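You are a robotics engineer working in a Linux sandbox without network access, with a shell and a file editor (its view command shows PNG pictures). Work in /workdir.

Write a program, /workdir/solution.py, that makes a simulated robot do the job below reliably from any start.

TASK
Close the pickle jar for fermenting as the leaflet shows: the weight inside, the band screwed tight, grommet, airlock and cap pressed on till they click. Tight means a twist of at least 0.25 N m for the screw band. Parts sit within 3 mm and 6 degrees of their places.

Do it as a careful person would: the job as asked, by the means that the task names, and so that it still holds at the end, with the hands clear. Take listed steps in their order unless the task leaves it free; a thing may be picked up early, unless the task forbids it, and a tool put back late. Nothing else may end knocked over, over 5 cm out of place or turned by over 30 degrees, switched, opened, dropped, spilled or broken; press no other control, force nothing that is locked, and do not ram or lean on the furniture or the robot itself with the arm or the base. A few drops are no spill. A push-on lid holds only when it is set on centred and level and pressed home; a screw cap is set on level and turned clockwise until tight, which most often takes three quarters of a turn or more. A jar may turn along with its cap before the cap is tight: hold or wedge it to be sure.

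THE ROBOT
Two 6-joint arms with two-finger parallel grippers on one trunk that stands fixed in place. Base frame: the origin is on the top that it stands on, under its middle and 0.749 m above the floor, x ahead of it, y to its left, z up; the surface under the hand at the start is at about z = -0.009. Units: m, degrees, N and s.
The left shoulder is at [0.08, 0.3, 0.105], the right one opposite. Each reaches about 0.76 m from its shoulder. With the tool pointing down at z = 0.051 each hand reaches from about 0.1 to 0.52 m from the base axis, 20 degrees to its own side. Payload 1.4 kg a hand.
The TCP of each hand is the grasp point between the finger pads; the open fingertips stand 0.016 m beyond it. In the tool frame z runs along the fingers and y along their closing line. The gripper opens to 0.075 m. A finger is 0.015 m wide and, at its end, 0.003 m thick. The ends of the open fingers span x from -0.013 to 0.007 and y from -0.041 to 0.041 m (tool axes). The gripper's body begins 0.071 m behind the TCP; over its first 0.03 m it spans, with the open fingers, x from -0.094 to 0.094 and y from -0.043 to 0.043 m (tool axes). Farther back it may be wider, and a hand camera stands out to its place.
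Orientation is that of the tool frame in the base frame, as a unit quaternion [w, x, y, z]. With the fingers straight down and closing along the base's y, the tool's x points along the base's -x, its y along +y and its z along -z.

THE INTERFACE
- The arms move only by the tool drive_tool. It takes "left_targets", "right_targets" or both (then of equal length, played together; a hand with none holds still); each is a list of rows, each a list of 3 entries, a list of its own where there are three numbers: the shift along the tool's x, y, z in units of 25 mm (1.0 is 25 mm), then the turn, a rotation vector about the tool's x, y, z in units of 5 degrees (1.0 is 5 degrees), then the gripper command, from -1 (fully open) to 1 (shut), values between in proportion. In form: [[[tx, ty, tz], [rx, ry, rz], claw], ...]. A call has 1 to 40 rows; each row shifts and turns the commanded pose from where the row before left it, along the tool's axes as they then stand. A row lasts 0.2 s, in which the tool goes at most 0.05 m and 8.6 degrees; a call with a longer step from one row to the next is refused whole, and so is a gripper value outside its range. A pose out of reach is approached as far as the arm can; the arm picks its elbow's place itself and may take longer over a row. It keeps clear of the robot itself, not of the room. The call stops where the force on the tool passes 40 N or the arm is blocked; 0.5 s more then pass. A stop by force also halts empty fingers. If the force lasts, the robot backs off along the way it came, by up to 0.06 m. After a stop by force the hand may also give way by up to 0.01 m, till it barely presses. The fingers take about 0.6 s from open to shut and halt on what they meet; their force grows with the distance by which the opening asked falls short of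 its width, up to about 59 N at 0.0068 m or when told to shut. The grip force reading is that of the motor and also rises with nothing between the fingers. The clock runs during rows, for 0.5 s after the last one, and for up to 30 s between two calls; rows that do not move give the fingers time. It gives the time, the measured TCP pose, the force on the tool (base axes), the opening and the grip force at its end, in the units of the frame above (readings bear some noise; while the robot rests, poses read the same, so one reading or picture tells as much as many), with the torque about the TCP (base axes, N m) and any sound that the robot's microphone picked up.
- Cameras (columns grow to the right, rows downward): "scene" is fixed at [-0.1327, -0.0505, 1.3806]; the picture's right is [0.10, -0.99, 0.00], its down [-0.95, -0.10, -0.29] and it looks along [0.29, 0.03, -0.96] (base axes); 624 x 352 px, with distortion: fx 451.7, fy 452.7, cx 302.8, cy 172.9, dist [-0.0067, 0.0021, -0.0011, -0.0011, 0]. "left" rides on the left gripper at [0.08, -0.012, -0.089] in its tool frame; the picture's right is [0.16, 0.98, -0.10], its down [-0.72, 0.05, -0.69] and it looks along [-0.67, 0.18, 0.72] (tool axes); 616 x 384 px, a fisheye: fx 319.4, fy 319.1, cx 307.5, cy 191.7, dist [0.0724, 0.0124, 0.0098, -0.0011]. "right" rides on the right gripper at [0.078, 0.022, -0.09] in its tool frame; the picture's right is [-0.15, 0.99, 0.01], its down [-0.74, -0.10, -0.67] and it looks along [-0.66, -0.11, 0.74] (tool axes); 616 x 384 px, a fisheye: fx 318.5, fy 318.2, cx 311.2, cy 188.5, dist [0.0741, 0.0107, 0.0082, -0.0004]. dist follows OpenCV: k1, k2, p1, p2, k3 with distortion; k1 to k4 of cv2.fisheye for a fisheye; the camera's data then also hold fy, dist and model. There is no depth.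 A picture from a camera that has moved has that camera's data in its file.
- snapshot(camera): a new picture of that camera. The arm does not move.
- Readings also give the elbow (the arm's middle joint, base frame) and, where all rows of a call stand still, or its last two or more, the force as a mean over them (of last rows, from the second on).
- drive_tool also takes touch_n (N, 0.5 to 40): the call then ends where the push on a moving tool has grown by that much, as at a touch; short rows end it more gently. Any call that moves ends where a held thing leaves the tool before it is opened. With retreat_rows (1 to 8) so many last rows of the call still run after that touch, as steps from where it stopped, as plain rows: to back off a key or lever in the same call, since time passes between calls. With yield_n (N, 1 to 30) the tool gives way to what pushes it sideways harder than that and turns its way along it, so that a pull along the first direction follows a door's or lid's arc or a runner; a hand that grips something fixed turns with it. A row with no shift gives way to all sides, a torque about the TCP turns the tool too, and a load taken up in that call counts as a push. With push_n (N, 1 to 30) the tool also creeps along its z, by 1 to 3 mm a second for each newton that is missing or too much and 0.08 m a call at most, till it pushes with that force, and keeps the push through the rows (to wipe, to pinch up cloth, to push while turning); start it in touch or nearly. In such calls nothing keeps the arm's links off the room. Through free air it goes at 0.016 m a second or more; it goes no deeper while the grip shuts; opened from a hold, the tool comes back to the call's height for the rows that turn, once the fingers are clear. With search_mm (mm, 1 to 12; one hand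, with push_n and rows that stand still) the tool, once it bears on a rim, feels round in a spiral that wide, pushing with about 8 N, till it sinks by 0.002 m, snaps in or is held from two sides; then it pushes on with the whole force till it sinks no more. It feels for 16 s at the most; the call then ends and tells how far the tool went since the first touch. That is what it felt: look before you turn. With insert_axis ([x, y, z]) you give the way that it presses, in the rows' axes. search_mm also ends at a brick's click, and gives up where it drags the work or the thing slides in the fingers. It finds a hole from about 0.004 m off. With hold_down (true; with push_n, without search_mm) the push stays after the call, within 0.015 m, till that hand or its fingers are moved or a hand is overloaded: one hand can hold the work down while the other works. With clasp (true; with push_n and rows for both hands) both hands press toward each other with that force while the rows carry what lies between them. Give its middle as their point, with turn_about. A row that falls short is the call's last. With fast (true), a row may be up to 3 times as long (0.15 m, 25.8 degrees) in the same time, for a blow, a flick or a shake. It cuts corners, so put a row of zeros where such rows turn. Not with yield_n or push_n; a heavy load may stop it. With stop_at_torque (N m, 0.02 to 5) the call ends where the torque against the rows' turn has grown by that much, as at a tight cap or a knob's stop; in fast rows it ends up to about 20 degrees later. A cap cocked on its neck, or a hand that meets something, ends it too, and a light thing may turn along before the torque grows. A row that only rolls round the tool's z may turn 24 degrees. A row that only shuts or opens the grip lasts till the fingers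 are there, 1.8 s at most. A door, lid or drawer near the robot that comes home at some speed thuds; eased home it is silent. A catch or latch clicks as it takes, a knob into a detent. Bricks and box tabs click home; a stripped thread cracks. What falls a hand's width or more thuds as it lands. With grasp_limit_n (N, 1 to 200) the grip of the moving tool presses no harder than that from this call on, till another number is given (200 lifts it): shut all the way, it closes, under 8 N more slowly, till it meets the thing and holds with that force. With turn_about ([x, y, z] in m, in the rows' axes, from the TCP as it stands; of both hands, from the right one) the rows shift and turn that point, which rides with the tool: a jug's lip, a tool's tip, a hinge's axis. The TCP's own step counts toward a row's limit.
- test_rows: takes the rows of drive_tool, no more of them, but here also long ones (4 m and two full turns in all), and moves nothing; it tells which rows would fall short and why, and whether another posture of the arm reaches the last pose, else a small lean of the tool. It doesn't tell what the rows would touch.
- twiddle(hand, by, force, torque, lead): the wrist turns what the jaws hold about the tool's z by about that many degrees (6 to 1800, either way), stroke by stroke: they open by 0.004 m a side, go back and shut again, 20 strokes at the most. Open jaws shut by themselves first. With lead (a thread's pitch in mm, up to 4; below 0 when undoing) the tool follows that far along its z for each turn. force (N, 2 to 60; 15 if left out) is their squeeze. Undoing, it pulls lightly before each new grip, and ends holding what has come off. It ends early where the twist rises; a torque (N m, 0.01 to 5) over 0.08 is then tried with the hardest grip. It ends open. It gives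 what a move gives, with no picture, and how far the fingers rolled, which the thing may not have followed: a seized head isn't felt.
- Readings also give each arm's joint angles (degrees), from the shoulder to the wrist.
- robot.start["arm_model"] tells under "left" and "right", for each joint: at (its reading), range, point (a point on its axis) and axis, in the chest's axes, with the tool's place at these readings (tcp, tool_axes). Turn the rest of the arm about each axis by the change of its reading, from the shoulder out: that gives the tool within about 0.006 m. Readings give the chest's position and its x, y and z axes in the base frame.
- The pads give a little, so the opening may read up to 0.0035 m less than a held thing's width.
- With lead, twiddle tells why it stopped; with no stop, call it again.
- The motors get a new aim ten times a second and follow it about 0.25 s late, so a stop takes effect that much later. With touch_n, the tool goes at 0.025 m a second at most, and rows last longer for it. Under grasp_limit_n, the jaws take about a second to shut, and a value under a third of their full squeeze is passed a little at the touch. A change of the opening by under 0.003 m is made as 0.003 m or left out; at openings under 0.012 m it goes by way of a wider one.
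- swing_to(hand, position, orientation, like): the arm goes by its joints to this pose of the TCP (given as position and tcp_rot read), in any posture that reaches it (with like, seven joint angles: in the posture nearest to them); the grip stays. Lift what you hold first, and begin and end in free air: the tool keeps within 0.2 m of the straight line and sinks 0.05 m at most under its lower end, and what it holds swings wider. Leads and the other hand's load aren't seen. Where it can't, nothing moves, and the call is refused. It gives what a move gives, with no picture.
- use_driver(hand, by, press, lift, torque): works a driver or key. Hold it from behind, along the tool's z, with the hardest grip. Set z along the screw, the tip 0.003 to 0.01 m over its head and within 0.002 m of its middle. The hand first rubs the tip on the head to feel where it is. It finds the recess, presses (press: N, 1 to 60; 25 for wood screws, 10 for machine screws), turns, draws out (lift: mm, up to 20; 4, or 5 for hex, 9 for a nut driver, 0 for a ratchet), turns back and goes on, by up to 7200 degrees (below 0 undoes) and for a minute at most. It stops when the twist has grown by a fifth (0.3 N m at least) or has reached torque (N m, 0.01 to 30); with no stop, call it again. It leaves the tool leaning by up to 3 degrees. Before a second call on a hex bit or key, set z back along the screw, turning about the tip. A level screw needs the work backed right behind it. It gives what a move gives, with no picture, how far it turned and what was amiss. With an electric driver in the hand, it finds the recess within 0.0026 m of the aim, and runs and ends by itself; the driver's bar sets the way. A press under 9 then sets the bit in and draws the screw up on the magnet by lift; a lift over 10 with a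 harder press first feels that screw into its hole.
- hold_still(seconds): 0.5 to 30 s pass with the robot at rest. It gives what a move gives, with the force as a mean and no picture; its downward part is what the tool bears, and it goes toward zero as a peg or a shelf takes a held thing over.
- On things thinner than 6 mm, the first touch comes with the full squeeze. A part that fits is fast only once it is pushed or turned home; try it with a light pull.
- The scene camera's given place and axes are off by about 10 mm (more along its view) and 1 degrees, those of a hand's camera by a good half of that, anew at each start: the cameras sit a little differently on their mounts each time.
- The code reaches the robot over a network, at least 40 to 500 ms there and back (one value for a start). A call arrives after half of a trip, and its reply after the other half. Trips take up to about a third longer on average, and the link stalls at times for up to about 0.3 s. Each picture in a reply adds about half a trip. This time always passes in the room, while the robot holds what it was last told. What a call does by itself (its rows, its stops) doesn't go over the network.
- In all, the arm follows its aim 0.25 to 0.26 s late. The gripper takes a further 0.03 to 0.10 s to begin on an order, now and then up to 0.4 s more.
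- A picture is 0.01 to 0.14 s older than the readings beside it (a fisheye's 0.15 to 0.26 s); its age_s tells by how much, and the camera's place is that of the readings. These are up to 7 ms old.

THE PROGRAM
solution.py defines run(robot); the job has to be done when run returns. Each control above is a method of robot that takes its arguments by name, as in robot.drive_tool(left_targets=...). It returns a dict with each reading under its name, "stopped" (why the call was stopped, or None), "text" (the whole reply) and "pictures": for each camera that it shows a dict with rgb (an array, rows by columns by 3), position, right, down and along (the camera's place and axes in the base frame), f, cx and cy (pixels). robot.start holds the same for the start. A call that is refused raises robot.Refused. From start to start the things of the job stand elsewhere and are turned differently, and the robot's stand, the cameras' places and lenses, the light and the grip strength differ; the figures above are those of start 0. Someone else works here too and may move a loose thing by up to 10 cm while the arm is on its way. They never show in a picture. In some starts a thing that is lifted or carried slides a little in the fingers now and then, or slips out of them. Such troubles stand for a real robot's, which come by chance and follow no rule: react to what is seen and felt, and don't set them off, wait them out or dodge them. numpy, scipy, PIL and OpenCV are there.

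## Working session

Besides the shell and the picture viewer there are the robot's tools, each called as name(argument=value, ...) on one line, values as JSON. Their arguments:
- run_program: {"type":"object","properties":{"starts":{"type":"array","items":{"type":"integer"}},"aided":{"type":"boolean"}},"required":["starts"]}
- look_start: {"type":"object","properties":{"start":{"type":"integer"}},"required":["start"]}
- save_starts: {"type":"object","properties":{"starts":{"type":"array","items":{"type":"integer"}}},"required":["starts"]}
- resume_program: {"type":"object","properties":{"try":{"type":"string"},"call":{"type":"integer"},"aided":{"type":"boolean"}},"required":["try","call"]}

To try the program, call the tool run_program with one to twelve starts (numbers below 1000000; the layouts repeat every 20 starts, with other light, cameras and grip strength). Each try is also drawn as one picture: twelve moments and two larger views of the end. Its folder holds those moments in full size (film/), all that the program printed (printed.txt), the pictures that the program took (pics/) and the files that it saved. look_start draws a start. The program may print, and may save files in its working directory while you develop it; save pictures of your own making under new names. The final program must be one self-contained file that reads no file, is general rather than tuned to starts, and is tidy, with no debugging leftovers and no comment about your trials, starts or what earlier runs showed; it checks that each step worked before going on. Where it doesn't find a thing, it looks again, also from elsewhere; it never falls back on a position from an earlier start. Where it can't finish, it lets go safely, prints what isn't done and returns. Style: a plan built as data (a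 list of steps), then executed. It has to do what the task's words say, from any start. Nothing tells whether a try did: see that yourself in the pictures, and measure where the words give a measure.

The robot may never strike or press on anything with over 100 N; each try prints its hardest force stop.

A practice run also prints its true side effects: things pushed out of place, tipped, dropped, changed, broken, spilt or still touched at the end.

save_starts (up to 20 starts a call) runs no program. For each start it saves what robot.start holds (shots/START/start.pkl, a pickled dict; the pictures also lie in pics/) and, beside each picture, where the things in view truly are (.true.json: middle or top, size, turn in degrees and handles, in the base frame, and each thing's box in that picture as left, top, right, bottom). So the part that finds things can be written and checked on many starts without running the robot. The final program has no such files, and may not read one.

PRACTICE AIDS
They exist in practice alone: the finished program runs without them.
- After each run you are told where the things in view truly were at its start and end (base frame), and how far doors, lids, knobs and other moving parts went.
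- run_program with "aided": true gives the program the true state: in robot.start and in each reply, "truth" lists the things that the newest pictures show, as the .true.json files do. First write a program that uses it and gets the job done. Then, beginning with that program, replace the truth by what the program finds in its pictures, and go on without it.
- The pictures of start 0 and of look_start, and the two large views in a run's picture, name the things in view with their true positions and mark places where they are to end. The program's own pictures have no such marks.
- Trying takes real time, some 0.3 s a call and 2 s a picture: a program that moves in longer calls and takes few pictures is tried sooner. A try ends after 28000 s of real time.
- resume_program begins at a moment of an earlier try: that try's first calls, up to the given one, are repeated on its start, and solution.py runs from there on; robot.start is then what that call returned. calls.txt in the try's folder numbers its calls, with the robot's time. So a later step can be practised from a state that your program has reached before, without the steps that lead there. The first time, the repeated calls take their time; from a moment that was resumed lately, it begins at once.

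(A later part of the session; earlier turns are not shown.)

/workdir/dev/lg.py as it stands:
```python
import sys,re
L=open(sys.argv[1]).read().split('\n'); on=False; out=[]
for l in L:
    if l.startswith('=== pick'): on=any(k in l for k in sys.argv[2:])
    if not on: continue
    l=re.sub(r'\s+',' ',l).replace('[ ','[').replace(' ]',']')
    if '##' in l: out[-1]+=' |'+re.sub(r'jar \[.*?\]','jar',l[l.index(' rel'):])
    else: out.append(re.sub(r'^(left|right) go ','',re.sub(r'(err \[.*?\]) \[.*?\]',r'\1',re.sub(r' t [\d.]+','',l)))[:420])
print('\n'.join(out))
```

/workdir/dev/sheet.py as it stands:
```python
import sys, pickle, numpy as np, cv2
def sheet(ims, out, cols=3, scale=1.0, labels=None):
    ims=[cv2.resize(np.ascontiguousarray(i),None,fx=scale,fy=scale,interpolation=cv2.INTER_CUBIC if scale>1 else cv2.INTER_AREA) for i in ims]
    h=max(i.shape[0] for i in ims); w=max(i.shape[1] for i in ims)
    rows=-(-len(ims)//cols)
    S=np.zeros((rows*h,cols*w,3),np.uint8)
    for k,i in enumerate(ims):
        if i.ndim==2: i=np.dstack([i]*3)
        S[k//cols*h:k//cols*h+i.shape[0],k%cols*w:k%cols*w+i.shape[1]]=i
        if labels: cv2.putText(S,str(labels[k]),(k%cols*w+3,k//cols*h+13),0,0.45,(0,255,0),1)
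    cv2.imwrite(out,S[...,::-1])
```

```bash
cd /workdir && python dev/lg.py runs/007_start1/log.txt ring lid | cut -c1-200 | sed 's/ M \[[^]]*\]//' | awk 'NR>9' | cut -c1-130 | grep -v "^\[.*w 0.0[0-9]* [0-9.]* $" | head -48; python dev/lg.py runs/007_start1/log.txt band | cut -c1-330 | awk 'NR>12'
```

```text
[0.283 0.067 0.154] err [-3.8 0.3 0.9] F [0.7 -1.2 1.7] w 0.0073 18.2  | rel [-2. 2.] foot -3 tilt 11 yaw 63.0 jar 0 71.0 
[0.284 0.066 0.154] err [-3.2 -0.2 1.] F [-1.8 2.9 -1.8] w 0.0073 18.1  | rel [0. -1.] foot -3 tilt 11 yaw 63.0 jar 0 71.0 
[0.284 0.067 0.154] err [-2.7 -0.6 1.] F [-1.8 1.6 -2.] w 0.0073 17.9  | rel [0. -1.] foot -3 tilt 11 yaw 63.0 jar 0 71.0 
[0.284 0.067 0.154] err [-2.1 -0.9 1.] F [0.3 -1.6 1.5] w 0.0073 18.0  | rel [1. 0.] foot -3 tilt 11 yaw 63.0 jar 0 71.0 
[0.283 0.067 0.154] err [-2.9 -0.9 -0.4] F [1. -2.1 1.6] w 0.0073 17.7  | rel [0. 0.] foot -4 tilt 11 yaw 63.0 jar 0 71.0 
[0.283 0.067 0.151] err [-3.4 -0.7 0.2] F [3.3 -2.8 2.3] w 0.0069 18.1  | rel [0. 1.] foot -6 tilt 10 yaw 63.0 jar 0 71.0 
[0.283 0.067 0.148] err [-2.9 -0.8 0.6] F [2.4 -1.8 4.] w 0.0073 18.9  | rel [0. 0.] foot -5 tilt 7 yaw 63.0 jar 0 71.0 
[0.283 0.067 0.145] err [-2.7 -1. 1.] F [2.4 -2.2 4.9] w 0.0073 18.4  | rel [0. 0.] foot -5 tilt 4 yaw 62.0 jar 0 71.0 
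[0.283 0.067 0.142] err [-2.4 -0.7 3.1] F [2. -2.1 7.7] w 0.0073 19.1  | rel [0. 1.] foot -5 tilt 4 yaw 62.0 jar 0 71.0 
[0.283 0.067 0.139] err [-2.7 -0.8 5.4] F [1.6 -0.8 13.4] w 0.0073 19.1  | rel [0. 1.] foot -5 tilt 4 yaw 62.0 jar 0 71.0 
[0.283 0.067 0.139] err [-2.7 -0. 1.4] F [0.1 -0.7 2.] w 0.0191 0.0  | rel [0. 1.] foot -5 tilt 0 yaw 62.0 jar 0 71.0 
[0.246 0.078 0.17] err [-2. -1.7 0.5] F [2.6 -2.6 2.3] w 0.0191 0.0  | rel [0. 1.] foot -5 tilt 0 yaw 62.0 jar 0 71.0 
=== pick vented lid left
[0.388 0.151 0.023] err [-2.9 -0.8 1.4] F [0. 0.9 0.5] w 0.0521 14.9  | rel [126. 102.] foot -124 tilt 0 yaw -142.0 jar 0 71.0 
[0.384 0.151 0.054] err [-2.4 -0.9 -0.7] F [0.2 0.3 -2.4] w 0.0521 14.9  | rel [123. 104.] foot -95 tilt 0 yaw -142.0 jar 0 71.0 
[0.264 0.055 0.165] err [-2.6 -0.8 0.4] F [-3.3 3.6 -3.7] w 0.0521 15.3  | rel [-3. 1.] foot 16 tilt 1 yaw -168.0 jar 0 71.0 
[0.264 -0.098 0.112] err [-1.2 -0.3 0.8] F [2.3 1.9 2.7] w 0.0749 0.0  | rel [-3. 1.] foot 16 tilt 1 yaw -168.0 jar 0 71.0 
[0.267 0.054 0.159] err [-3.6 -0. 1.2] F [0.1 -1.2 1.2] w 0.0521 15.2  | rel [-1. 1.] foot 11 tilt 0 yaw -168.0 jar 0 71.0 
[0.268 0.053 0.159] err [-3.3 -0.9 0.4] F [-3.9 2.7 -3.5] w 0.0521 15.2  | rel [0. 0.] foot 10 tilt 0 yaw -168.0 jar 0 71.0 
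[0.268 0.053 0.156] err [-3.7 -1. 1.] F [0.4 -0.1 2.5] w 0.0521 15.2  | rel [0. 0.] foot 7 tilt 0 yaw -168.0 jar 0 71.0 
[0.268 0.053 0.153] err [-3.6 -0.6 0.3] F [0.8 -0.3 1.6] w 0.0521 15.3  | rel [0. 0.] foot 4 tilt 1 yaw -168.0 jar 0 71.0 
[0.268 0.053 0.15] err [-3.7 -0.6 1.3] F [1.2 -0.5 3.5] w 0.0521 14.9  | rel [0. 0.] foot 2 tilt 1 yaw -168.0 jar 0 71.0 
[0.268 0.053 0.147] err [-3.9 -0.6 3.9] F [1.6 -2.1 8.1] w 0.0521 15.5  | rel [0. 0.] foot 2 tilt 1 yaw -168.0 jar 0 71.0 
[0.268 0.053 0.144] err [-3.9 -0.5 6.2] F [-0.4 -2.2 14.3] w 0.0521 15.2  | rel [0. 0.] foot 1 tilt 1 yaw -168.0 jar 0 71.0 
[0.268 0.053 0.144] err [-5.5 -1.9 6.4] F [-2.6 -1.3 14.7] w 0.0637 0.1  | rel [1. 0.] foot 1 tilt 2 yaw -168.0 jar 1 71.0 
[0.246 0.078 0.173] err [-3.5 -1.8 0.2] F [2.7 -2.4 2.2] w 0.064 0.0  | rel [0. 1.] foot -3 tilt 0 yaw -169.0 jar 0 71.0 
[0.27 0.052 0.161] err [-3. -0.6 1.2] F [-0.1 -1.7 2.] M [0.01 0.06 0.03] w 0.0611 32.0  | rel [0. 0.] foot 8 tilt 0 yaw 124.0 jar 0 71.0 
[0.27 0.052 0.158] err [-3.8 -0.5 0.5] F [1.3 -2.2 2.8] M [0.04 -0.02 0.] w 0.0611 32.3  | rel [0. 1.] foot 4 tilt 0 yaw 124.0 jar 0 71.0 
[0.27 0.052 0.155] err [-3.7 -0.9 0.9] F [1.2 -3. 2.5] M [0.07 0.06 0.05] w 0.0611 32.2  | rel [0. 0.] foot 1 tilt 0 yaw 124.0 jar 0 71.0 
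[0.27 0.052 0.152] err [-4.2 -1.2 0.5] F [1.4 -3.1 1.9] M [0.02 0.03 -0.01] w 0.0611 32.1  | rel [0. 0.] foot -2 tilt 0 yaw 124.0 jar 0 71.0 
[0.27 0.052 0.149] err [-4.1 -0.8 0.6] F [2.2 -2.6 4.] M [-0.13 0.15 0.03] w 0.0611 32.0  | rel [0. 0.] foot -6 tilt 0 yaw 124.0 jar 0 71.0 
[0.27 0.052 0.146] err [-4.5 -0.6 3.2] F [1.4 -1.5 8.6] M [-0.13 0.12 -0.01] w 0.0611 31.9  | rel [0. 0.] foot -5 tilt 0 yaw 124.0 jar 0 71.0 
[0.27 0.052 0.143] err [-4.7 -0.5 5.4] F [2.4 -2.1 13.6] M [-0.06 0.08 0.07] w 0.0611 32.3  | rel [0. 0.] foot -5 tilt 0 yaw 124.0 jar 0 71.0 
[0.277 -0.338 0.27] err [1.3 -0.9 0.] F [0.2 1.3 -0.7] M [-0.02 -0.05 -0.03] w 0.0749 0.0 
[0.27 0.053 0.143] err [-4.9 -1.3 5.2] F [-2.3 3.2 7.9] M [-0.18 0.04 0.08] w 0.0611 32.1  | rel [0. 0.] foot -5 tilt 0 yaw 105.0 jar 0 71.0 
[0.27 0.053 0.143] err [-3.9 -0.8 2.] F [-0.8 -0.7 1.2] M [0.05 0.02 0.09] w 0.0749 0.0 
[0.268 0.055 0.148] err [-4. -2.4 1.5] F [-2.9 1.7 -0.2] M [0.13 -0.05 0.01] w 0.0611 31.9  | rel [0. 0.] foot -5 tilt 0 yaw 105.0 jar 0 71.0 
[0.268 0.056 0.148] err [-4.9 -2.6 0.4] F [0.8 -1.7 10.7] M [-0.02 -0.09 0.07] w 0.0611 32.3  | rel [0. 0.] foot -5 tilt 0 yaw 86.0 jar 0 71.0 
[0.269 0.057 0.148] err [-4.7 -2.3 -0.1] F [0.1 -0.9 9.7] M [-0.01 -0.12 0.09] w 0.0611 31.8  | rel [0. 0.] foot -5 tilt 0 yaw 66.0 jar 0 71.0 
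[0.27 0.058 0.148] err [-5.1 -2.5 -0.4] F [1.4 -1.5 13.8] M [-0.07 -0.06 0.09] w 0.0611 32.0  | rel [0. 0.] foot -6 tilt 0 yaw 46.0 jar 0 71.0 
[0.27 0.058 0.148] err [-4.9 -0.9 -3.9] F [0.6 -0.7 1.7] M [-0.02 0.06 0.04] w 0.0749 0.1 
[0.267 0.055 0.154] err [-3.9 -2.5 -4.3] F [-0.3 -0.1 2.1] M [0.04 -0.07 0.01] w 0.0611 31.6  | rel [0. 0.] foot -6 tilt 0 yaw 46.0 jar 0 71.0 
[0.268 0.056 0.154] err [-4. -2.9 -5.5] F [0.9 -1.2 10.9] M [0.06 -0.06 0.07] w 0.0611 31.9  | rel [0. 0.] foot -6 tilt 0 yaw 26.0 jar 0 71.0 
[0.268 0.057 0.154] err [-3.7 -2.7 -5.8] F [1.4 -2.6 12.] M [0.01 0.01 0.11] w 0.0611 32.5  | rel [0. 0.] foot -6 tilt 0 yaw 6.0 jar 0 71.0 
[0.27 0.058 0.154] err [-4.3 -2.8 -6.1] F [-1.1 0.6 11.3] M [-0.08 -0.11 0.04] w 0.0611 32.2  | rel [0. 0.] foot -6 tilt 0 yaw -14.0 jar 0 71.0 
[0.27 0.058 0.154] err [-4.1 -1.9 -8.3] F [-1.1 -0.7 2.] M [0.02 0.04 0.09] w 0.0749 0.0 
[0.264 0.053 0.147] err [-0.5 -0.1 1.3] F [1.2 -2.9 3.2] M [0.05 0.01 0.06] w 0.0611 31.8  | rel [0. 0.] foot -6 tilt 0 yaw -14.0 jar 0 71.0 
[0.265 0.054 0.147] err [-1.1 -0.2 0.5] F [0.9 -1.6 9.] M [0.09 -0.06 0.06] w 0.0611 31.9  | rel [0. 0.] foot -7 tilt 0 yaw -33.0 jar 0 71.0 
[0.266 0.055 0.147] err [-1.8 -0.6 -0.1] F [0.8 -2.3 11.9] M [-0.03 0.01 0.1] w 0.0611 31.7  | rel [0. 0.] foot -7 tilt 0 yaw -53.0 jar 0 71.0 
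[0.267 0.056 0.147] err [-1.3 -0.2 -0.5] F [0.6 -2.7 12.7] M [-0.05 -0.01 0.09] w 0.0611 31.4  | rel [0. 0.] foot -7 tilt 0 yaw -73.0 jar 0 71.0 
[0.267 0.056 0.147] err [-1. -0.4 -3.2] F [-0.2 0.9 0.4] M [0.01 0.03 0.06] w 0.0749 0.0 
[0.264 0.052 0.152] err [-1. -0.4 -3.5] F [-2.6 3.2 0.4] M [-0.21 -0.02 -0.04] w 0.0611 32.4  | rel [0. 0.] foot -7 tilt 0 yaw -73.0 jar 0 71.0 
[0.265 0.054 0.152] err [-1.7 -0.6 -4.6] F [-0.1 -0.7 8.5] M [0.06 -0.06 0.07] w 0.0611 32.4  | rel [0. 0.] foot -7 tilt 0 yaw -91.0 jar 0 71.0 
[0.265 0.055 0.152] err [-1.7 -1. -5.] F [-1. 2.4 6.6] M [-0.25 0.09 0.09] w 0.0611 32.8  | rel [0. 0.] foot -7 tilt 0 yaw -111.0 jar 0 71.0 
[0.267 0.056 0.152] err [-1.6 -1. -5.4] F [0.5 0.7 10.2] M [-0.07 -0.03 0.07] w 0.0611 32.1  | rel [0. 0.] foot -8 tilt 0 yaw -131.0 jar 0 71.0 
[0.267 0.056 0.152] err [-1.2 -0.5 -7.9] F [-0.2 0.2 2.3] M [-0.05 0.02 0.04] w 0.0749 0.1 
[0.264 0.052 0.156] err [-1.2 -0.6 -9.] F [-3.3 3.1 -0.6] M [-0.17 -0.05 0.] w 0.0611 32.1  | rel [0. 0.] foot -8 tilt 0 yaw -131.0 jar 0 71.0 
[0.265 0.054 0.156] err [-1.3 -0.3 -10.2] F [1.7 -1.6 9.6] M [0.11 -0.06 0.11] w 0.0611 31.9  | rel [0. 0.] foot -8 tilt 0 yaw -150.0 jar 0 71.0 
[0.266 0.055 0.156] err [-1.7 -0.5 -10.6] F [1.4 -1.6 11.6] M [-0.01 -0.08 0.08] w 0.0611 32.5  | rel [0. 0.] foot -8 tilt 0 yaw -170.0 jar 0 71.0 
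[0.267 0.056 0.156] err [-0.9 -0.1 -11.] F [-3.2 1.4 8.6] M [-0.03 -0.23 0.05] w 0.0611 32.1  | rel [0. 0.] foot -8 tilt 0 yaw 170.0 jar 0 71.0 
[0.267 0.056 0.156] err [-0.9 0.4 -14.6] F [-1.7 0.7 -0.3] M [-0.05 -0.01 0.05] w 0.0749 0.0 
[0.263 0.052 0.147] err [-0.1 0.1 -0.8] F [-1.8 2.4 -1.1] M [-0.15 -0.08 -0.03] w 0.0607 31.7  | rel [0. 0.] foot -8 tilt 0 yaw 170.0 jar 0 71.0 
[0.264 0.053 0.147] err [-0.4 0.5 -1.8] F [-0.6 0. 6.4] M [-0.03 -0.12 0.07] w 0.0607 31.9  | rel [0. 0.] foot -8 tilt 0 yaw 151.0 jar 0 71.0 
[0.265 0.054 0.147] err [-0.3 0.6 -2.4] F [-0.1 -1.8 11.4] M [0.02 -0.19 0.07] w 0.0607 31.9  | rel [0. 0.] foot -9 tilt 0 yaw 131.0 jar 0 71.0 
[0.266 0.055 0.147] err [-0.4 0.3 -2.5] F [0.6 -1.5 12.9] M [-0.06 -0.02 0.07] w 0.0607 31.1  | rel [0. 0.] foot -9 tilt 0 yaw 112.0 jar 0 71.0 
[0.266 0.055 0.147] err [-0.4 0.4 -5.4] F [-0.7 0.2 1.6] M [-0.02 0.01 0.04] w 0.0746 0.1 
[0.263 0.051 0.153] err [-0.2 0.7 -6.9] F [1.1 -2.6 3.8] M [0.19 -0.07 0.01] w 0.0607 32.6  | rel [0. 0.] foot -9 tilt 0 yaw 112.0 jar 0 71.0 
[0.264 0.053 0.153] err [-0.3 0.6 -8.2] F [-2.1 0.8 4.8] M [0. -0.21 0.1] w 0.0607 32.2  | rel [0. 0.] foot -9 tilt 0 yaw 93.0 jar 0 71.0 
[0.265 0.054 0.153] err [-0.8 0.4 -8.7] F [1.4 -2.1 12.] M [0.01 0.09 0.07] w 0.0607 32.2  | rel [0. 0.] foot -9 tilt 0 yaw 73.0 jar 0 71.0 
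[0.266 0.055 0.153] err [-0.6 0.1 -8.9] F [-2.7 2.9 7.4] M [-0.27 -0.2 0.09] w 0.0607 32.7  | rel [0. 0.] foot -10 tilt 0 yaw 53.0 jar 0 70.0 
[0.266 0.055 0.153] err [-1.2 1.8 -11.7] F [-1.6 0.3 1.6] M [0.01 0.03 0.06] w 0.0746 0.1 
[0.264 0.053 0.145] err [0.3 -0.6 0.6] F [-2.1 1.4 -0.3] M [0.1 -0.03 -0.01] w 0.0607 34.8  | rel [0. 0.] foot -10 tilt 0 yaw 53.0 jar 0 70.0 
[0.264 0.054 0.145] err [-0.3 -0.4 -0.3] F [1.5 -2.6 9.8] M [0.26 -0.01 0.] w 0.0607 35.0  | rel [0. 0.] foot -10 tilt 0 yaw 34.0 jar 0 70.0 
[0.265 0.055 0.145] err [-1.1 -1. -0.6] F [0.3 -0.2 9.5] M [-0.26 -0.06 0.04] w 0.0607 35.1  | rel [0. 0.] foot -10 tilt 0 yaw 14.0 jar 0 70.0 
[0.266 0.056 0.145] err [-1.1 -1.1 -1.] F [0.4 0.1 8.1] M [-0.02 -0.1 0.08] w 0.0607 35.4  | rel [0. 0.] foot -10 tilt 0 yaw -6.0 jar 0 70.0 
[0.266 0.056 0.145] err [-0.5 -1.3 -2.6] F [0. 0.7 1.4] M [-0.03 0.05 0.07] w 0.0746 0.1 
[0.263 0.054 0.15] err [-0.6 -2.1 -4.1] F [-1.1 1.8 0.1] M [-0.03 0.05 -0.03] w 0.0607 31.8  | rel [0. 0.] foot -10 tilt 0 yaw -6.0 jar 0 70.0 
[0.263 0.054 0.15] err [-0.1 -1.6 -4.1] F [1.2 -1.4 0.8] M [-0.06 0.02 0.02] w 0.0726 0.0  | rel [0. 0.] foot -10 tilt 0 yaw -6.0 jar 0 70.0 
[0.263 0.054 0.175] err [0.2 -1.7 -5.6] F [-0.3 1.4 -1.8] M [-0.03 0. -0.02] w 0.0726 0.1 
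[0.246 0.078 0.176] err [-0.1 -0.2 -4.3] F [2.1 -2.6 1.9] M [0.05 0.04 0.02] w 0.0726 0.0  | rel [0. 0.] foot -10 tilt 0 yaw -6.0 jar 0 70.0 
[0.277 -0.338 0.27] err [1.4 -0.7 0.1] F [-0.5 0.1 -1.7] M [-0.05 -0.03 0.] w 0.0749 0.0 
[0.195 0.126 0.27] err [0.3 -2.5 -4.1] F [0.8 1.2 -2.9] M [-0.05 -0.02 -0.06] w 0.0726 0.0 
[0.277 0.338 0.27] err [-2.5 0.7 -5.] F [1.1 -0.6 1.6] M [-0.01 0.07 0.04] w 0.0726 0.0 
```

```bash
cd /workdir && python dev/lg.py runs/007_start1/log.txt grommet airlock | grep -E "rel|===|\{" | sed 's/ M \[[^]]*\]//; s/^\[[^]]*\] //; s/yaw [^ ]* //' | cut -c1-330 | awk '!/foot -?[0-9][0-9][0-9]/' | cut -c1-300 | awk 'BEGIN{p=""} {k=$0; sub(/.*foot/,"",k); if (k!=p || /\{/ || / [0-9][0-9]\.[0-9]?\] w/) print; p=k}'; echo; grep -n "jar \[" runs/007_start3/log.txt | sed 's/.*## //' | awk '{k=$0; sub(/.*jar \[/,"",k); if (k!=p) print; p=k}' | tail -22
```

```text
=== pick grommet right
err [-0.2 0. -0.5] F [0.5 -0.4 -3.2] w 0.0149 16.6  | rel [-78. -122.] foot -93 tilt 0 jar 0 70.0 
err [-0.6 0. 0.9] F [-2.8 -4.2 -3.1] w 0.0188 24.6  | rel [-2. -1.] foot 18 tilt 1 jar 0 70.0 
err [-2.2 -0.5 -3.2] F [0.7 0.2 2.2] w 0.0726 0.0  | rel [-2. -2.] foot 17 tilt 0 jar 0 70.0 
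err [-1.8 -1.3 1.7] F [0. 0.8 1.7] w 0.0201 23.2  | rel [-2. -1.] foot 13 tilt 0 jar 0 70.0 
err [-1.4 -2. 0.4] F [-2.6 -3.5 -2.3] w 0.0201 22.8  | rel [0. -1.] foot 11 tilt 0 jar 0 70.0 
err [-0.6 -0.4 -1.1] F [-0.2 0.8 -1.6] w 0.0201 22.8  | rel [0. 0.] foot 9 tilt 0 jar 0 70.0 
err [-0.4 -1. 0.1] F [2.3 3.6 2.9] w 0.0201 22.6  | rel [0. -1.] foot 7 tilt 0 jar 0 70.0 
err [-0.4 -0.1 -0.1] F [1.2 2.5 1.2] w 0.0201 22.5  | rel [0. 0.] foot 5 tilt 0 jar 0 70.0 
err [-0.3 -0.9 0.] F [2. 4.5 4.4] w 0.0201 23.0  | rel [0. -1.] foot 2 tilt 0 jar 0 70.0 
err [-0.2 -0.8 2.5] F [1.6 2.8 7.2] w 0.0201 22.7  | rel [0. 0.] foot 1 tilt 0 jar 0 70.0 
err [-0.4 -0.5 4.9] F [1.4 2.2 11.4] w 0.0201 22.5  | rel [0. 0.] foot 1 tilt 1 jar 0 70.0 
err [-0.3 0. 3.5] F [-1.4 -3.6 10.] w 0.0201 22.8 {'the right tool went since the first touch': [-0.0002, 0.0005, -0.0002]} | rel [0. 1.] foot 1 tilt 2 jar 0 70.0 
err [0.8 -0.3 3.1] F [-1.7 -1.9 10.1] w 0.0317 0.0  | rel [0. 1.] foot 2 tilt 0 jar 0 70.0 
=== pick airlock right
err [-2.6 -1.3 -5.9] F [1.2 0.8 -1.4] w 0.031 31.6  | rel [109. -40.] foot -95 tilt 0 jar 0 70.0 
err [-3.5 -1. -2.5] F [-2.7 -4.3 -3.9] w 0.031 31.9  | rel [-4. 0.] foot 25 tilt 1 jar 0 70.0 
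err [-4.7 -2.9 -2.7] F [1. 2.7 2.4] w 0.031 31.8  | rel [-3. -2.] foot 18 tilt 0 jar 0 70.0 
err [-3.7 -3.5 -3.6] F [2. 3.5 2.2] w 0.0307 31.4  | rel [1. -1.] foot 14 tilt 0 jar 0 70.0 
err [-3.6 -2.9 -3.4] F [2.4 2.3 2.8] w 0.0307 32.0  | rel [1. 0.] foot 12 tilt 0 jar 0 70.0 
err [-4.4 -2.8 -4.3] F [2.3 3.1 2.6] w 0.0307 31.5  | rel [0. 0.] foot 8 tilt 0 jar 0 70.0 
err [-4.1 -2.9 -4.5] F [2.8 4.4 2.4] w 0.0307 31.8  | rel [1. 0.] foot 5 tilt 0 jar 0 70.0 
err [-4.3 -3. -2.8] F [1.8 2.4 4.8] w 0.0307 31.7  | rel [0. 0.] foot 4 tilt 0 jar 0 70.0 
err [-4. -2.7 1.9] F [-0.4 0. 12.2] w 0.0307 31.5  | rel [1. 1.] foot 3 tilt 1 jar 0 70.0 
err [-3.2 -2.4 -0.1] F [-3.2 -4. 11.5] w 0.0307 30.6 {'the right tool went since the first touch': [0.0, 0.001, -0.0008]} | rel [1. 1.] foot 3 tilt 1 jar 0 70.0 
err [-8. -10.8 -10.1] F [0. 1. 1.8] w 0.0429 0.2  | rel [0. 0.] foot 4 tilt 0 jar 0 70.0 
=== pick airlock float right
err [-1.4 0.4 -0.4] F [-0.2 -1.6 -2.2] w 0.0205 13.2  | rel [-3. -1.] foot 72 tilt 0 jar 0 70.0 
err [-2.7 -1.1 -2.7] F [2.5 4.1 4.] w 0.0205 13.3  | rel [-2. -1.] foot 63 tilt 0 jar 0 70.0 
err [-1.7 -0.7 -0.8] F [-2.5 -4.9 -3.7] w 0.0205 13.4  | rel [1. 0.] foot 66 tilt 0 jar 0 70.0 
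err [-1.2 -0.2 -1.6] F [2.4 4.8 3.5] w 0.0205 13.2  | rel [1. 0.] foot 64 tilt 0 jar 0 70.0 
err [-1.8 -1.2 -2.3] F [3.4 5. 5.3] w 0.0205 13.6  | rel [0. -2.] foot 61 tilt 1 jar 0 70.0 
err [-1.2 -1.1 -2.5] F [2.3 3.5 3.] w 0.0205 13.5  | rel [0. -2.] foot 58 tilt 1 jar 0 70.0 
err [-2. -1.4 -2.7] F [2.5 4.2 3.2] w 0.0205 13.7  | rel [0. -2.] foot 54 tilt 1 jar 0 70.0 
err [-1.4 -1. -3.4] F [3.1 3.7 3.3] w 0.0205 13.3  | rel [0. -2.] foot 51 tilt 1 jar 0 70.0 
err [-1.7 -1.2 -2.7] F [2.5 2.7 3.4] w 0.0205 13.3  | rel [0. -2.] foot 48 tilt 1 jar 0 70.0 
err [-1.8 -1.1 -2.3] F [2.5 3.6 3.] w 0.0205 12.8  | rel [0. -2.] foot 46 tilt 1 jar 0 70.0 
err [-1.1 -0.2 -0.1] F [1.2 1.9 5.6] w 0.0205 13.3  | rel [0. -1.] foot 46 tilt 0 jar 0 70.0 
err [-0.5 1. 2.3] F [1.6 1.2 10.3] w 0.0205 13.5  | rel [1. 1.] foot 46 tilt 1 jar 0 70.0 
err [-0.3 1.4 3.7] F [-0.5 -1.1 -0.4] w 0.0323 0.0  | rel [2. 2.] foot 28 tilt 0 jar 0 70.0 
=== pick airlock cap right
err [-4. -1.9 -3.3] F [0.2 0. -2.4] w 0.0376 20.4  | rel [93. -140.] foot -97 tilt 0 jar 0 70.0 
err [-1.4 0.6 -1.4] F [-2.7 -3.7 -4.3] w 0.0376 21.3  | rel [-2. -1.] foot 70 tilt 1 jar 0 70.0 
err [-2. -0.7 -2.7] F [2.6 4.5 4.7] w 0.0376 21.1  | rel [-2. -1.] foot 63 tilt 0 jar 0 70.0 
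err [-2.2 -0.1 -1.4] F [-2.5 -2.2 -2.6] w 0.0376 21.3  | rel [-1. 1.] foot 64 tilt 1 jar 0 70.0 
err [-1.5 -1.3 -1.3] F [1.3 2. 1.5] w 0.0376 21.6  | rel [1. -1.] foot 61 tilt 0 jar 0 70.0 
err [-1.4 -1.5 -2.8] F [3.4 4.8 3.5] w 0.0376 20.9  | rel [1. -1.] foot 57 tilt 0 jar 0 70.0 
err [-0.6 -1. -1.9] F [2.3 3.9 6.1] w 0.0376 20.9  | rel [1. 0.] foot 55 tilt 0 jar 0 70.0 
err [-0.3 -0.9 0.5] F [1.2 2.7 7.9] w 0.0376 20.9  | rel [1. 0.] foot 55 tilt 1 jar 0 70.0 
err [-0.1 0.4 2.8] F [1.2 2.1 9.4] w 0.0376 20.8  | rel [2. 1.] foot 54 tilt 2 jar 0 70.0 
err [8.4 12.5 -1.9] F [-3. -4.4 -0.1] w 0.038 21.0 {'stopped': 'stopped in row 10 (right hand): it sank and bears again, or is held from two sides; the commanded pose is now the measured one', 'the right tool went since the first touch': [0.0076, 0.0119, -0.0042], 'heard': 'snap, snap', 'stopped in 
err [-1.2 -1.3 -0.4] F [0.1 1.8 1.4] w 0.0498 0.0  | rel [0. -1.] foot 53 tilt 0 jar 0 70.0 

pickle jar rel [0. 0.] foot -124 tilt 0 yaw -126.0 jar [0.212, 0.128, 0.073] 0 -126.0 
pickle jar rel [0. 0.] foot -126 tilt 1 yaw -126.0 jar [0.21, 0.13, 0.1] 1 -126.0 
pickle jar rel [0. 0.] foot -124 tilt 0 yaw -126.0 jar [0.232, 0.092, 0.073] 0 -126.0 
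screw band rel [0. 0.] foot -10 tilt 0 yaw -146.0 jar [0.233, 0.092, 0.073] 0 -126.0 
screw band rel [0. 0.] foot -10 tilt 0 yaw -146.0 jar [0.232, 0.092, 0.073] 0 -126.0 
screw band rel [0. 0.] foot -10 tilt 0 yaw -166.0 jar [0.233, 0.092, 0.073] 0 -126.0 
airlock rel [0. 1.] foot 1 tilt 1 yaw -52.0 jar [0.233, 0.093, 0.073] 0 -126.0 
```

```bash
cd /workdir && grep -h -o "{.*" runs/007_start3/log.txt runs/007_start1/log.txt | cut -c1-420; python dev/lg.py runs/007_start3/log.txt grommet airlock | grep -E "rel|===|\{" | sed 's/ M \[[^]]*\]//; s/^\[[^]]*\] //; s/yaw [^ ]* //;s/{.*}/SEARCH/' | awk '{split($0,a,"F \\["); split(a[2],b,"[] ]+"); if (b[3]>6 || /===/ || /SEARCH/ || / 0\.[01] +\|/) print}' | cut -c1-120; grep -c . runs/007_start3/calls.txt; sed -n 300,304p runs/007_start3/calls.txt | cut -c1-200
```

```text
{'stopped': 'stopped in row 9 (left hand): the held thing left the tool; the commanded pose is now the measured one', 'stopped in row 9 (left hand)': 'the held thing left the tool; the commanded pose is now the measured one'}
{'left hand out of reach, approached as far as the arm can': "row 6 (row 6: the arm would meet the robot's body; short by 0.036 m and 7.0 degrees)"}
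{'left hand out of reach, approached as far as the arm can': "row 6 (row 6: the arm would meet the robot's body; short by 0.033 m and 7.0 degrees)"}
{'stopped': 'stopped in row 10 (right hand): it sank and bears again, or is held from two sides; the commanded pose is now the measured one', 'the right tool went since the first touch': [-0.0001, -0.0001, -0.0013], 'heard': 'snap', 'stopped in row 10 (right hand)': 'it sank and bears again, or is held from two sides; the commanded pose is now the measured one'}
{'left hand out of reach, approached as far as the arm can': "row 6 (row 6: the arm would meet the robot's body; short by 0.026 m and 5.0 degrees)"}
{'the right tool went since the first touch': [-0.0006, 0.0003, -0.0005]}
{'the right tool went since the first touch': [-0.0003, 0.0003, -0.0012]}
{'the right tool went since the first touch': [-0.0002, 0.0005, -0.0002]}
{'the right tool went since the first touch': [0.0, 0.001, -0.0008]}
{'stopped': 'stopped in row 10 (right hand): it sank and bears again, or is held from two sides; the commanded pose is now the measured one', 'the right tool went since the first touch': [0.0076, 0.0119, -0.0042], 'heard': 'snap, snap', 'stopped in row 10 (right hand)': 'it sank and bears again, or is held from two sides; the commanded pose is now the measured one'}
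=== pick grommet right
err [13.7 14.9 26.1] F [1.7 1.5 1.7] w 0.0726 0.0 SEARCH | rel [4. -1.] foot 17 tilt 0 jar 0 -126.0 
err [4.2 -0.7 6.4] F [1.9 3.5 7.9] w 0.0201 23.8  | rel [0. 1.] foot 1 tilt 0 jar 0 -126.0 
err [4.1 -0.7 8.7] F [1.9 2.7 10.5] w 0.0201 23.8  | rel [0. 1.] foot 0 tilt 1 jar 0 -126.0 
err [4.6 -1.3 8.1] F [1.1 3.7 8.4] w 0.0201 23.9 {'stopped': 'stopped in row 10 (right hand): it sank and bears again, o
err [-0.1 0.6 0.7] F [1.3 2.2 6.3] w 0.0321 0.1  | rel [0. 1.] foot 0 tilt 0 jar 0 -126.0 
err [-0.1 0.6 -2.7] F [2. 4.7 2.8] w 0.0321 0.1  | rel [0. 1.] foot 0 tilt 0 jar 0 -126.0 
=== pick airlock right
err [10.5 12.6 19.9] F [1.1 1.1 3.8] w 0.0726 0.0 SEARCH | rel [-1. 0.] foot 24 tilt 0 jar 0 -126.0 
err [-0.5 -0.9 0.4] F [1.4 1.8 7.6] w 0.0308 25.9  | rel [0. 1.] foot 2 tilt 0 jar 0 -126.0 
err [-1. -1.1 2.8] F [0.4 0.7 10.8] w 0.0308 25.4  | rel [0. 1.] foot 2 tilt 0 jar 0 -126.0 
err [-3.8 -0.2 2.] F [-2.3 -4.5 9.1] w 0.0308 25.3 SEARCH | rel [0. 1.] foot 1 tilt 1 jar 0 -126.0 
err [0.4 1.8 0.6] F [-0.1 -0.3 -2.8] w 0.0428 0.0  | rel [0. 0.] foot 2 tilt 0 jar 0 -126.0 
=== pick airlock float right
err [0.4 -1.2 -0.4] F [0.3 -1.3 2.4] w 0.0726 0.0  | rel [1. 0.] foot 72 tilt 0 jar 0 -126.0 
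err [-0.3 0.4 5.4] F [1.6 2.7 7.7] w 0.0201 8.5  | rel [0. 0.] foot 42 tilt 0 jar 0 -126.0 
err [-0.1 0.4 8.] F [1.4 1.5 9.9] w 0.0201 9.0  | rel [0. 1.] foot 42 tilt 0 jar 0 -126.0 
err [0.3 1.3 7.5] F [-0.5 0.7 5.9] w 0.0321 0.1  | rel [0. 1.] foot 26 tilt 3 jar 0 -126.0 
err [0.6 0.6 2.3] F [-2.6 -3.5 -3.8] w 0.0321 0.0  | rel [-2. 1.] foot 26 tilt 0 jar 0 -126.0 
=== pick airlock cap right
err [-1.4 -0.6 -0.8] F [-1.6 -1.7 12.4] w 0.0382 21.2  | rel [58. -364.] foot -124 tilt 0 jar 0 -126.0 
err [0.1 -0.1 -0.6] F [1.1 -0.5 2.4] w 0.0726 0.0  | rel [1. -1.] foot 73 tilt 1 jar 0 -126.0 
err [0.8 0.1 4.7] F [1.4 4.3 6.1] w 0.0378 22.4  | rel [1. 0.] foot 53 tilt 1 jar 0 -126.0 
err [1.3 1. 7.2] F [1.1 2.4 8.3] w 0.0378 22.2  | rel [1. 1.] foot 53 tilt 0 jar 0 -126.0 
err [-1.1 1.4 5.7] F [-0.9 -3.1 10.2] w 0.0378 21.7 SEARCH | rel [1. 2.] foot 52 tilt 1 jar 0 -126.0 
err [-5.4 -10. -5.7] F [0.3 -0.4 1.2] w 0.05 0.1  | rel [0. 0.] foot 53 tilt 0 jar 0 -126.0 
453
300 369.4 s drive_tool
301 370.8 s drive_tool
302 371.7 s drive_tool
303 373.8 s drive_tool
304 374.0 s snapshot
```

```bash
cd /workdir/dev && python -c "
from sheet import *
L=pickle.load(open('../runs/007_start3/log.pkl','rb'))
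def cr(l,x0,y0,w,h): return l['pictures'][l['cam']]['rgb'][::-1,::-1][y0:y0+h,x0:x0+w]
S=[l for l in L if l['tag'].startswith('over')]+[l for l in L if l['tag'].startswith('after')]
sheet([cr(l,190,154,240,230) for l in S],'../v/a.png',4,1.8,[l['tag'] for l in S])
S=[l for l in L if l['tag'].startswith('side')]
sheet([cr(l,0,0,616,384) for l in S],'../v/b.png',3,1,[l['tag'] for l in S])
"
```

```text
(no output)
```

View /workdir/v/a.png

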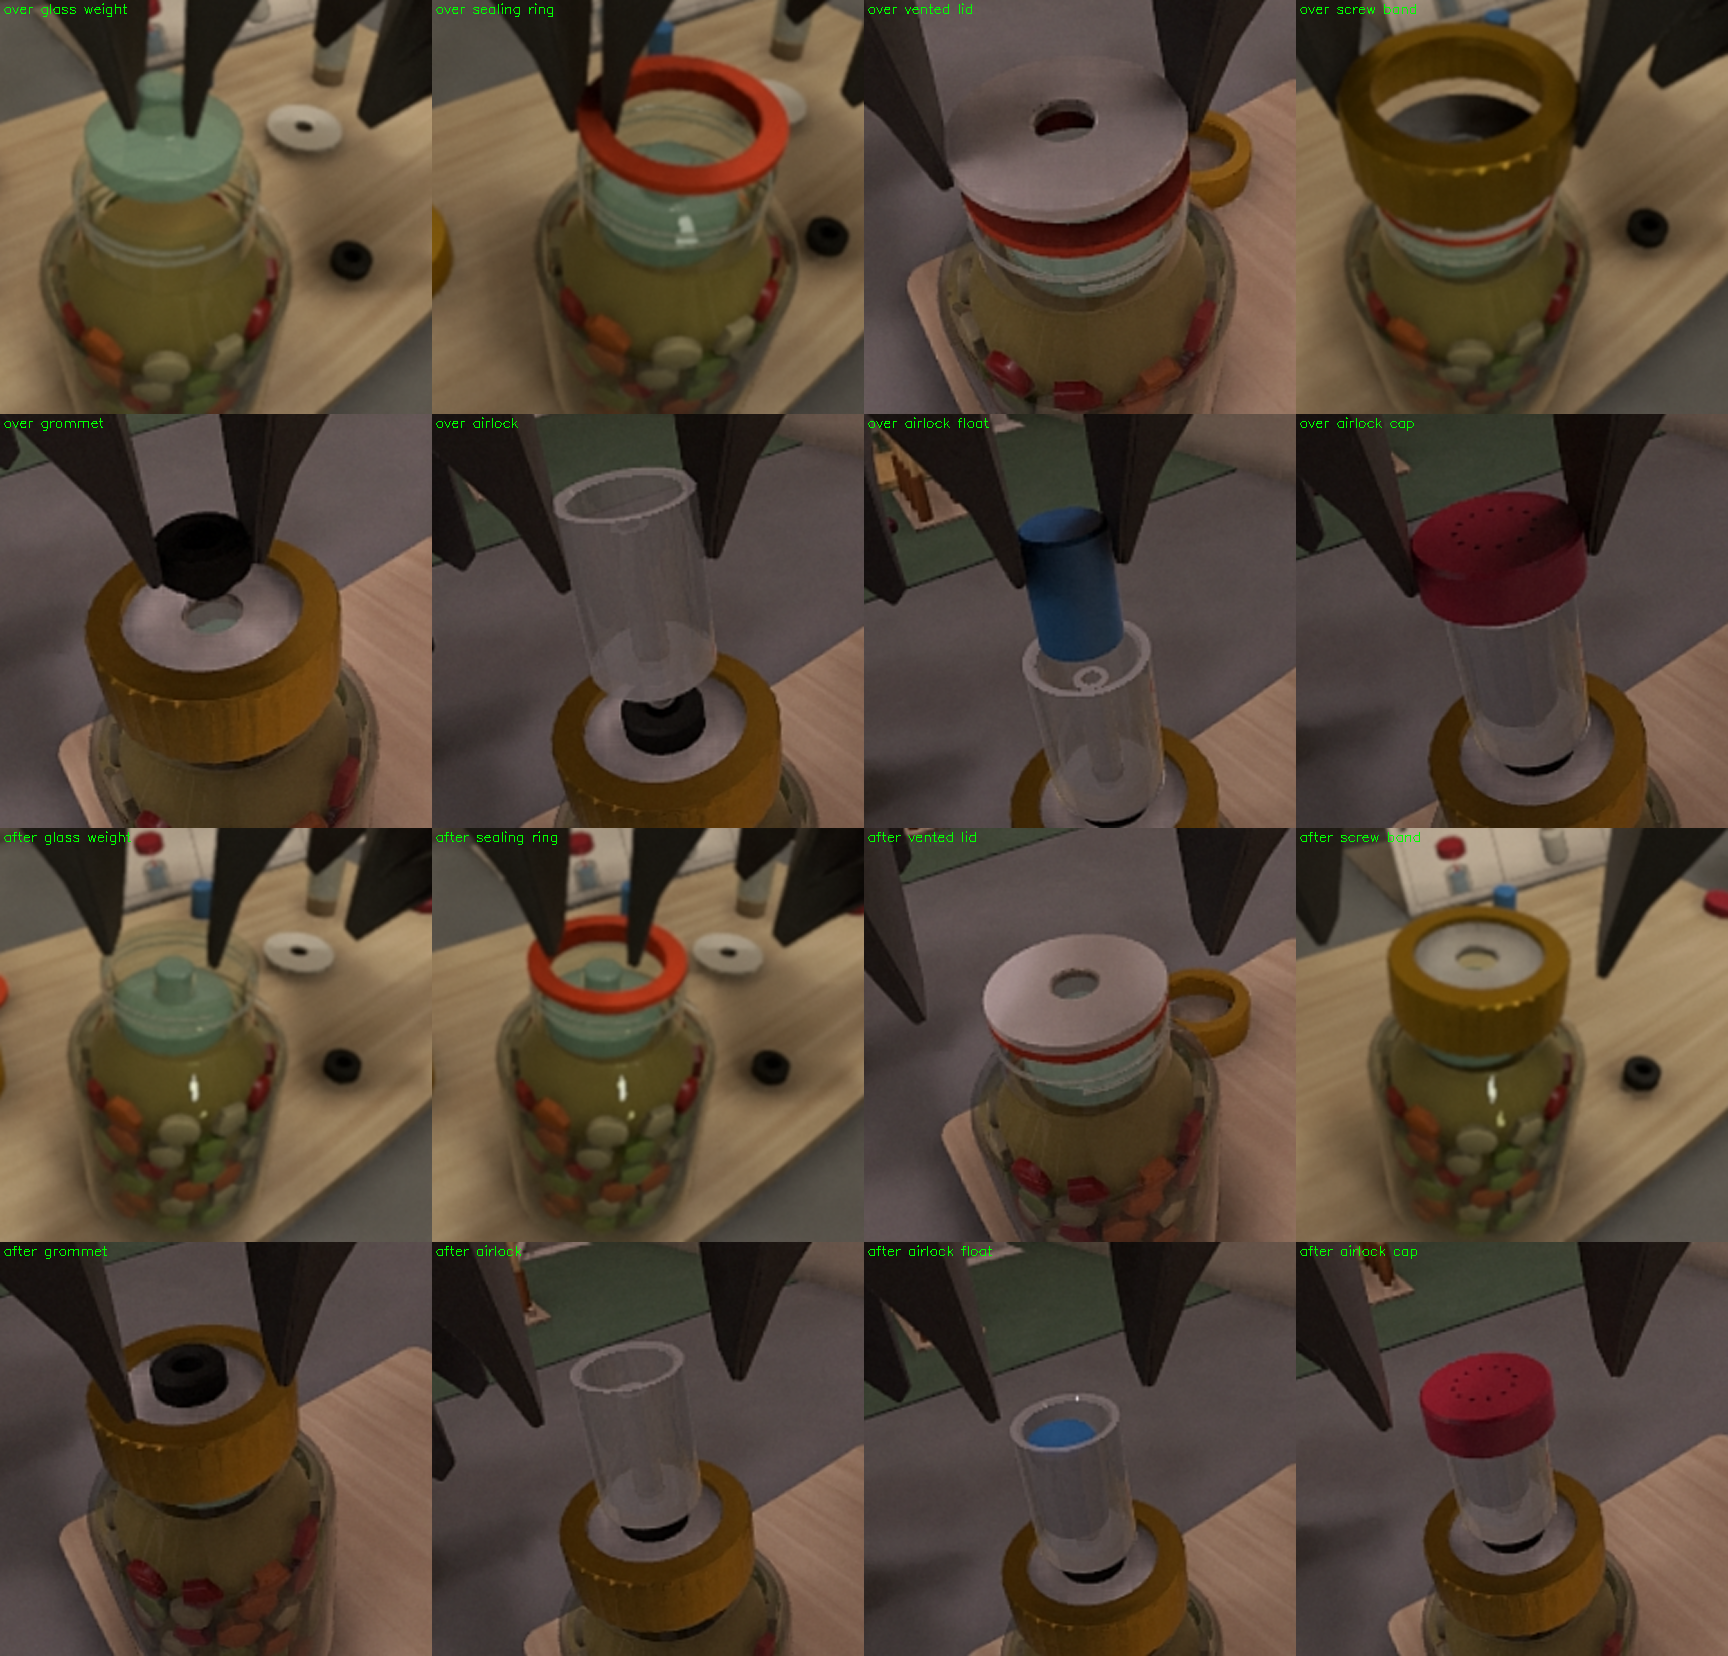

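View /workdir/v/b.png

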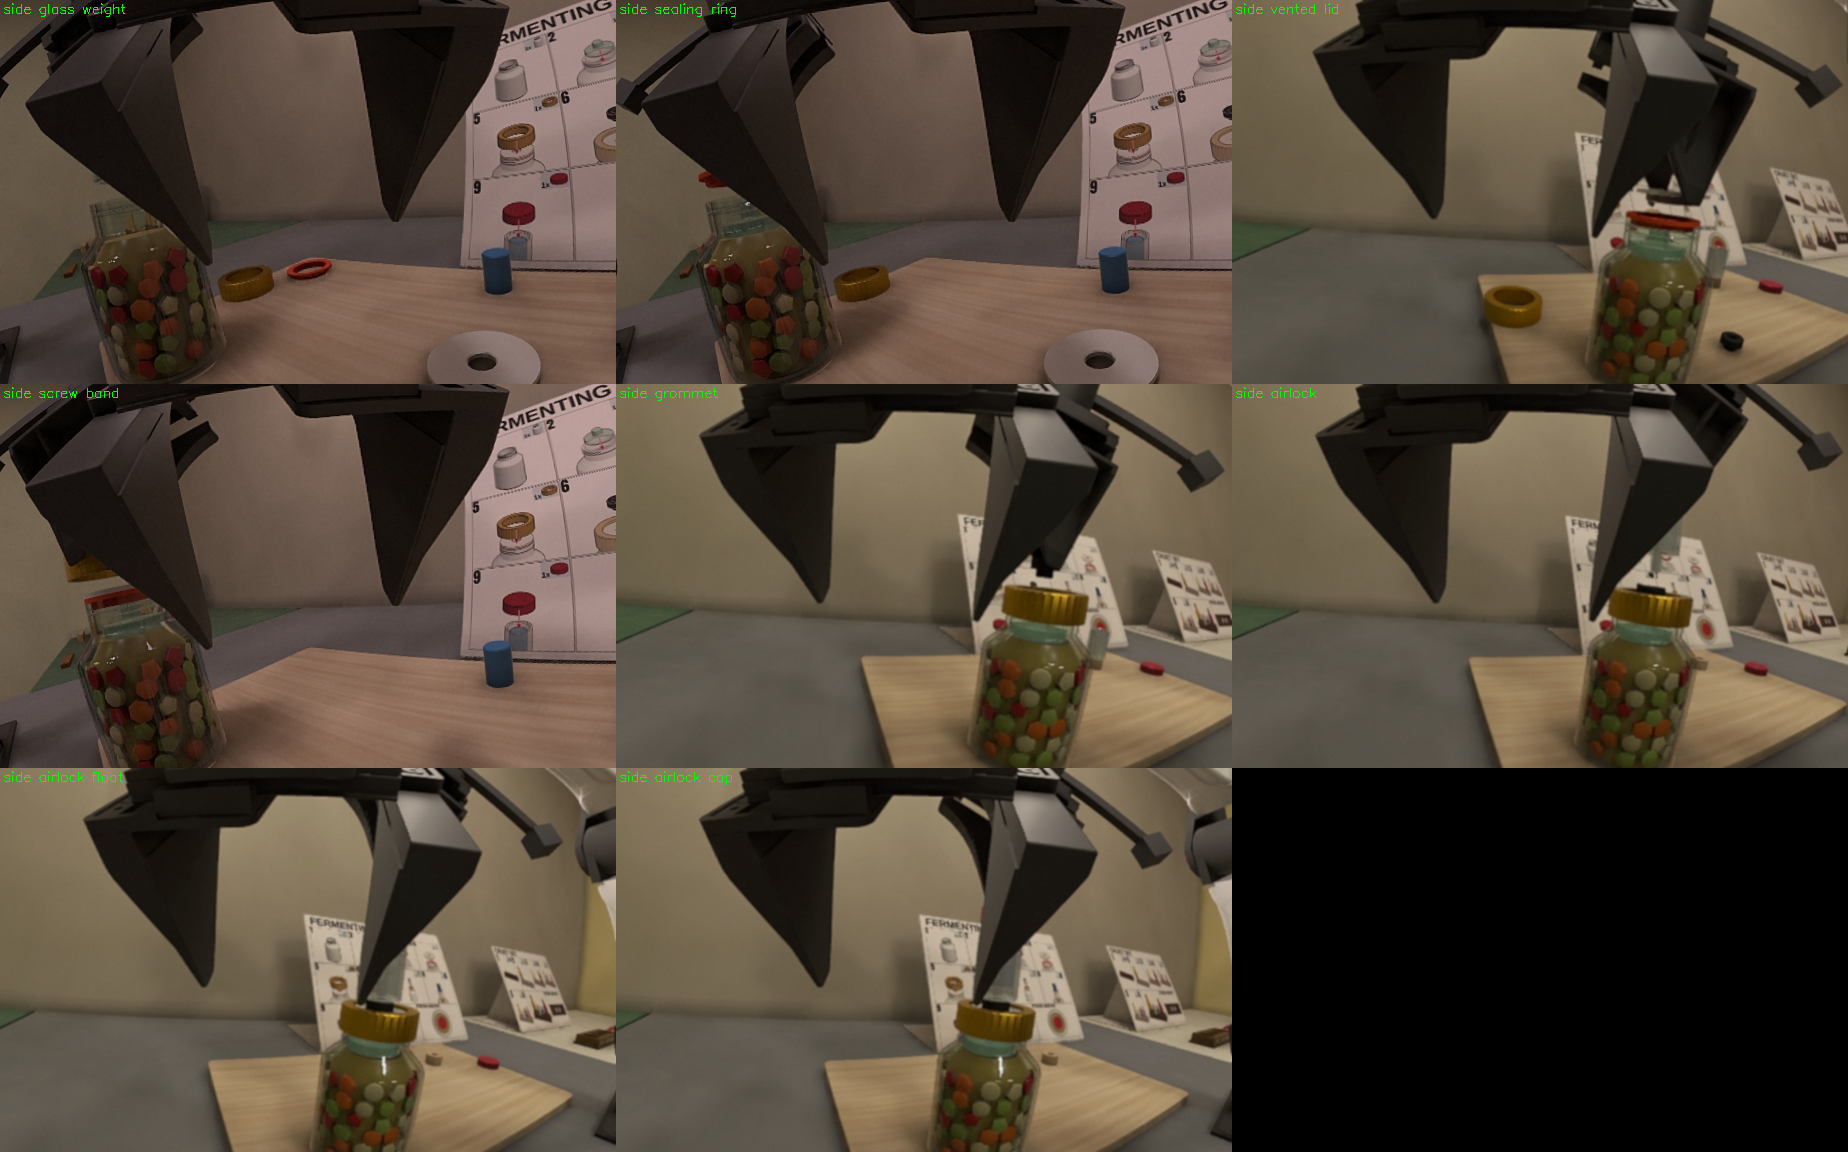

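```bash
cd /workdir && for s in 1 3; do sed -n '/=== pick screw/,/=== pick grommet/p' runs/007_start$s/log.txt | tail -12 | head -4 | cut -c1-200; done; grep -n "335\.\|336\.\|337\.\|338\.\|339\.\|34[0-9]\.[0-9] s" runs/007_start3/calls.txt | head -12
```

```text
left go [0.266 0.056 0.145] err [-0.5 -1.3 -2.6] [-0.4  0.2  0.8] F [0.  0.7 1.4] M [-0.03  0.05  0.07] w 0.0746 0.1 t 375.1 
left go [0.263 0.054 0.15 ] err [-0.6 -2.1 -4.1] [-0.3  0.1  0.1] F [-1.1  1.8  0.1] M [-0.03  0.05 -0.03] w 0.0607 31.8 t 385.0 
   ## screw band rel [0. 0.] foot -10 tilt 0 yaw -6.0 jar [0.261, 0.043, 0.07] 0 70.0 
left go [0.263 0.054 0.15 ] err [-0.1 -1.6 -4.1] [-0.4  0.2  0.2] F [ 1.2 -1.4  0.8] M [-0.06  0.02  0.02] w 0.0726 0.0 t 386.5 
left go [0.231 0.091 0.157] err [-0.7 -0.7 -8.9] [-0.7  0.1  1.2] F [ 0.4  0.7 -0.2] M [ 0.02  0.02 -0.03] w 0.0747 0.0 t 333.0 
left go [0.229 0.088 0.149] err [ 0.4 -0.6 -1.1] [-0.  -0.3  0.2] F [ 0.  -0.5  0. ] M [ 0.09 -0.04  0.05] w 0.0606 37.0 t 340.0 
   ## screw band rel [0. 0.] foot -11 tilt 0 yaw 96.0 jar [0.233, 0.092, 0.073] 0 -126.0 
left go [0.229 0.088 0.149] err [ 0.4 -0.6 -1.1] [-0.  -0.3  0.2] F [ 0.5  0.2 -0.1] M [-0.03 -0.01 -0.03] w 0.0726 0.1 t 341.4 
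273:273 335.2 s drive_tool
274:274 336.5 s drive_tool
275:275 337.6 s drive_tool
276:276 338.5 s drive_tool
277:277 340.0 s drive_tool
278:278 341.4 s drive_tool
279:279 342.7 s drive_tool
280:280 344.4 s drive_tool
281:281 344.6 s snapshot
282:282 344.9 s snapshot
283:283 346.1 s drive_tool
284:284 347.6 s drive_tool
```

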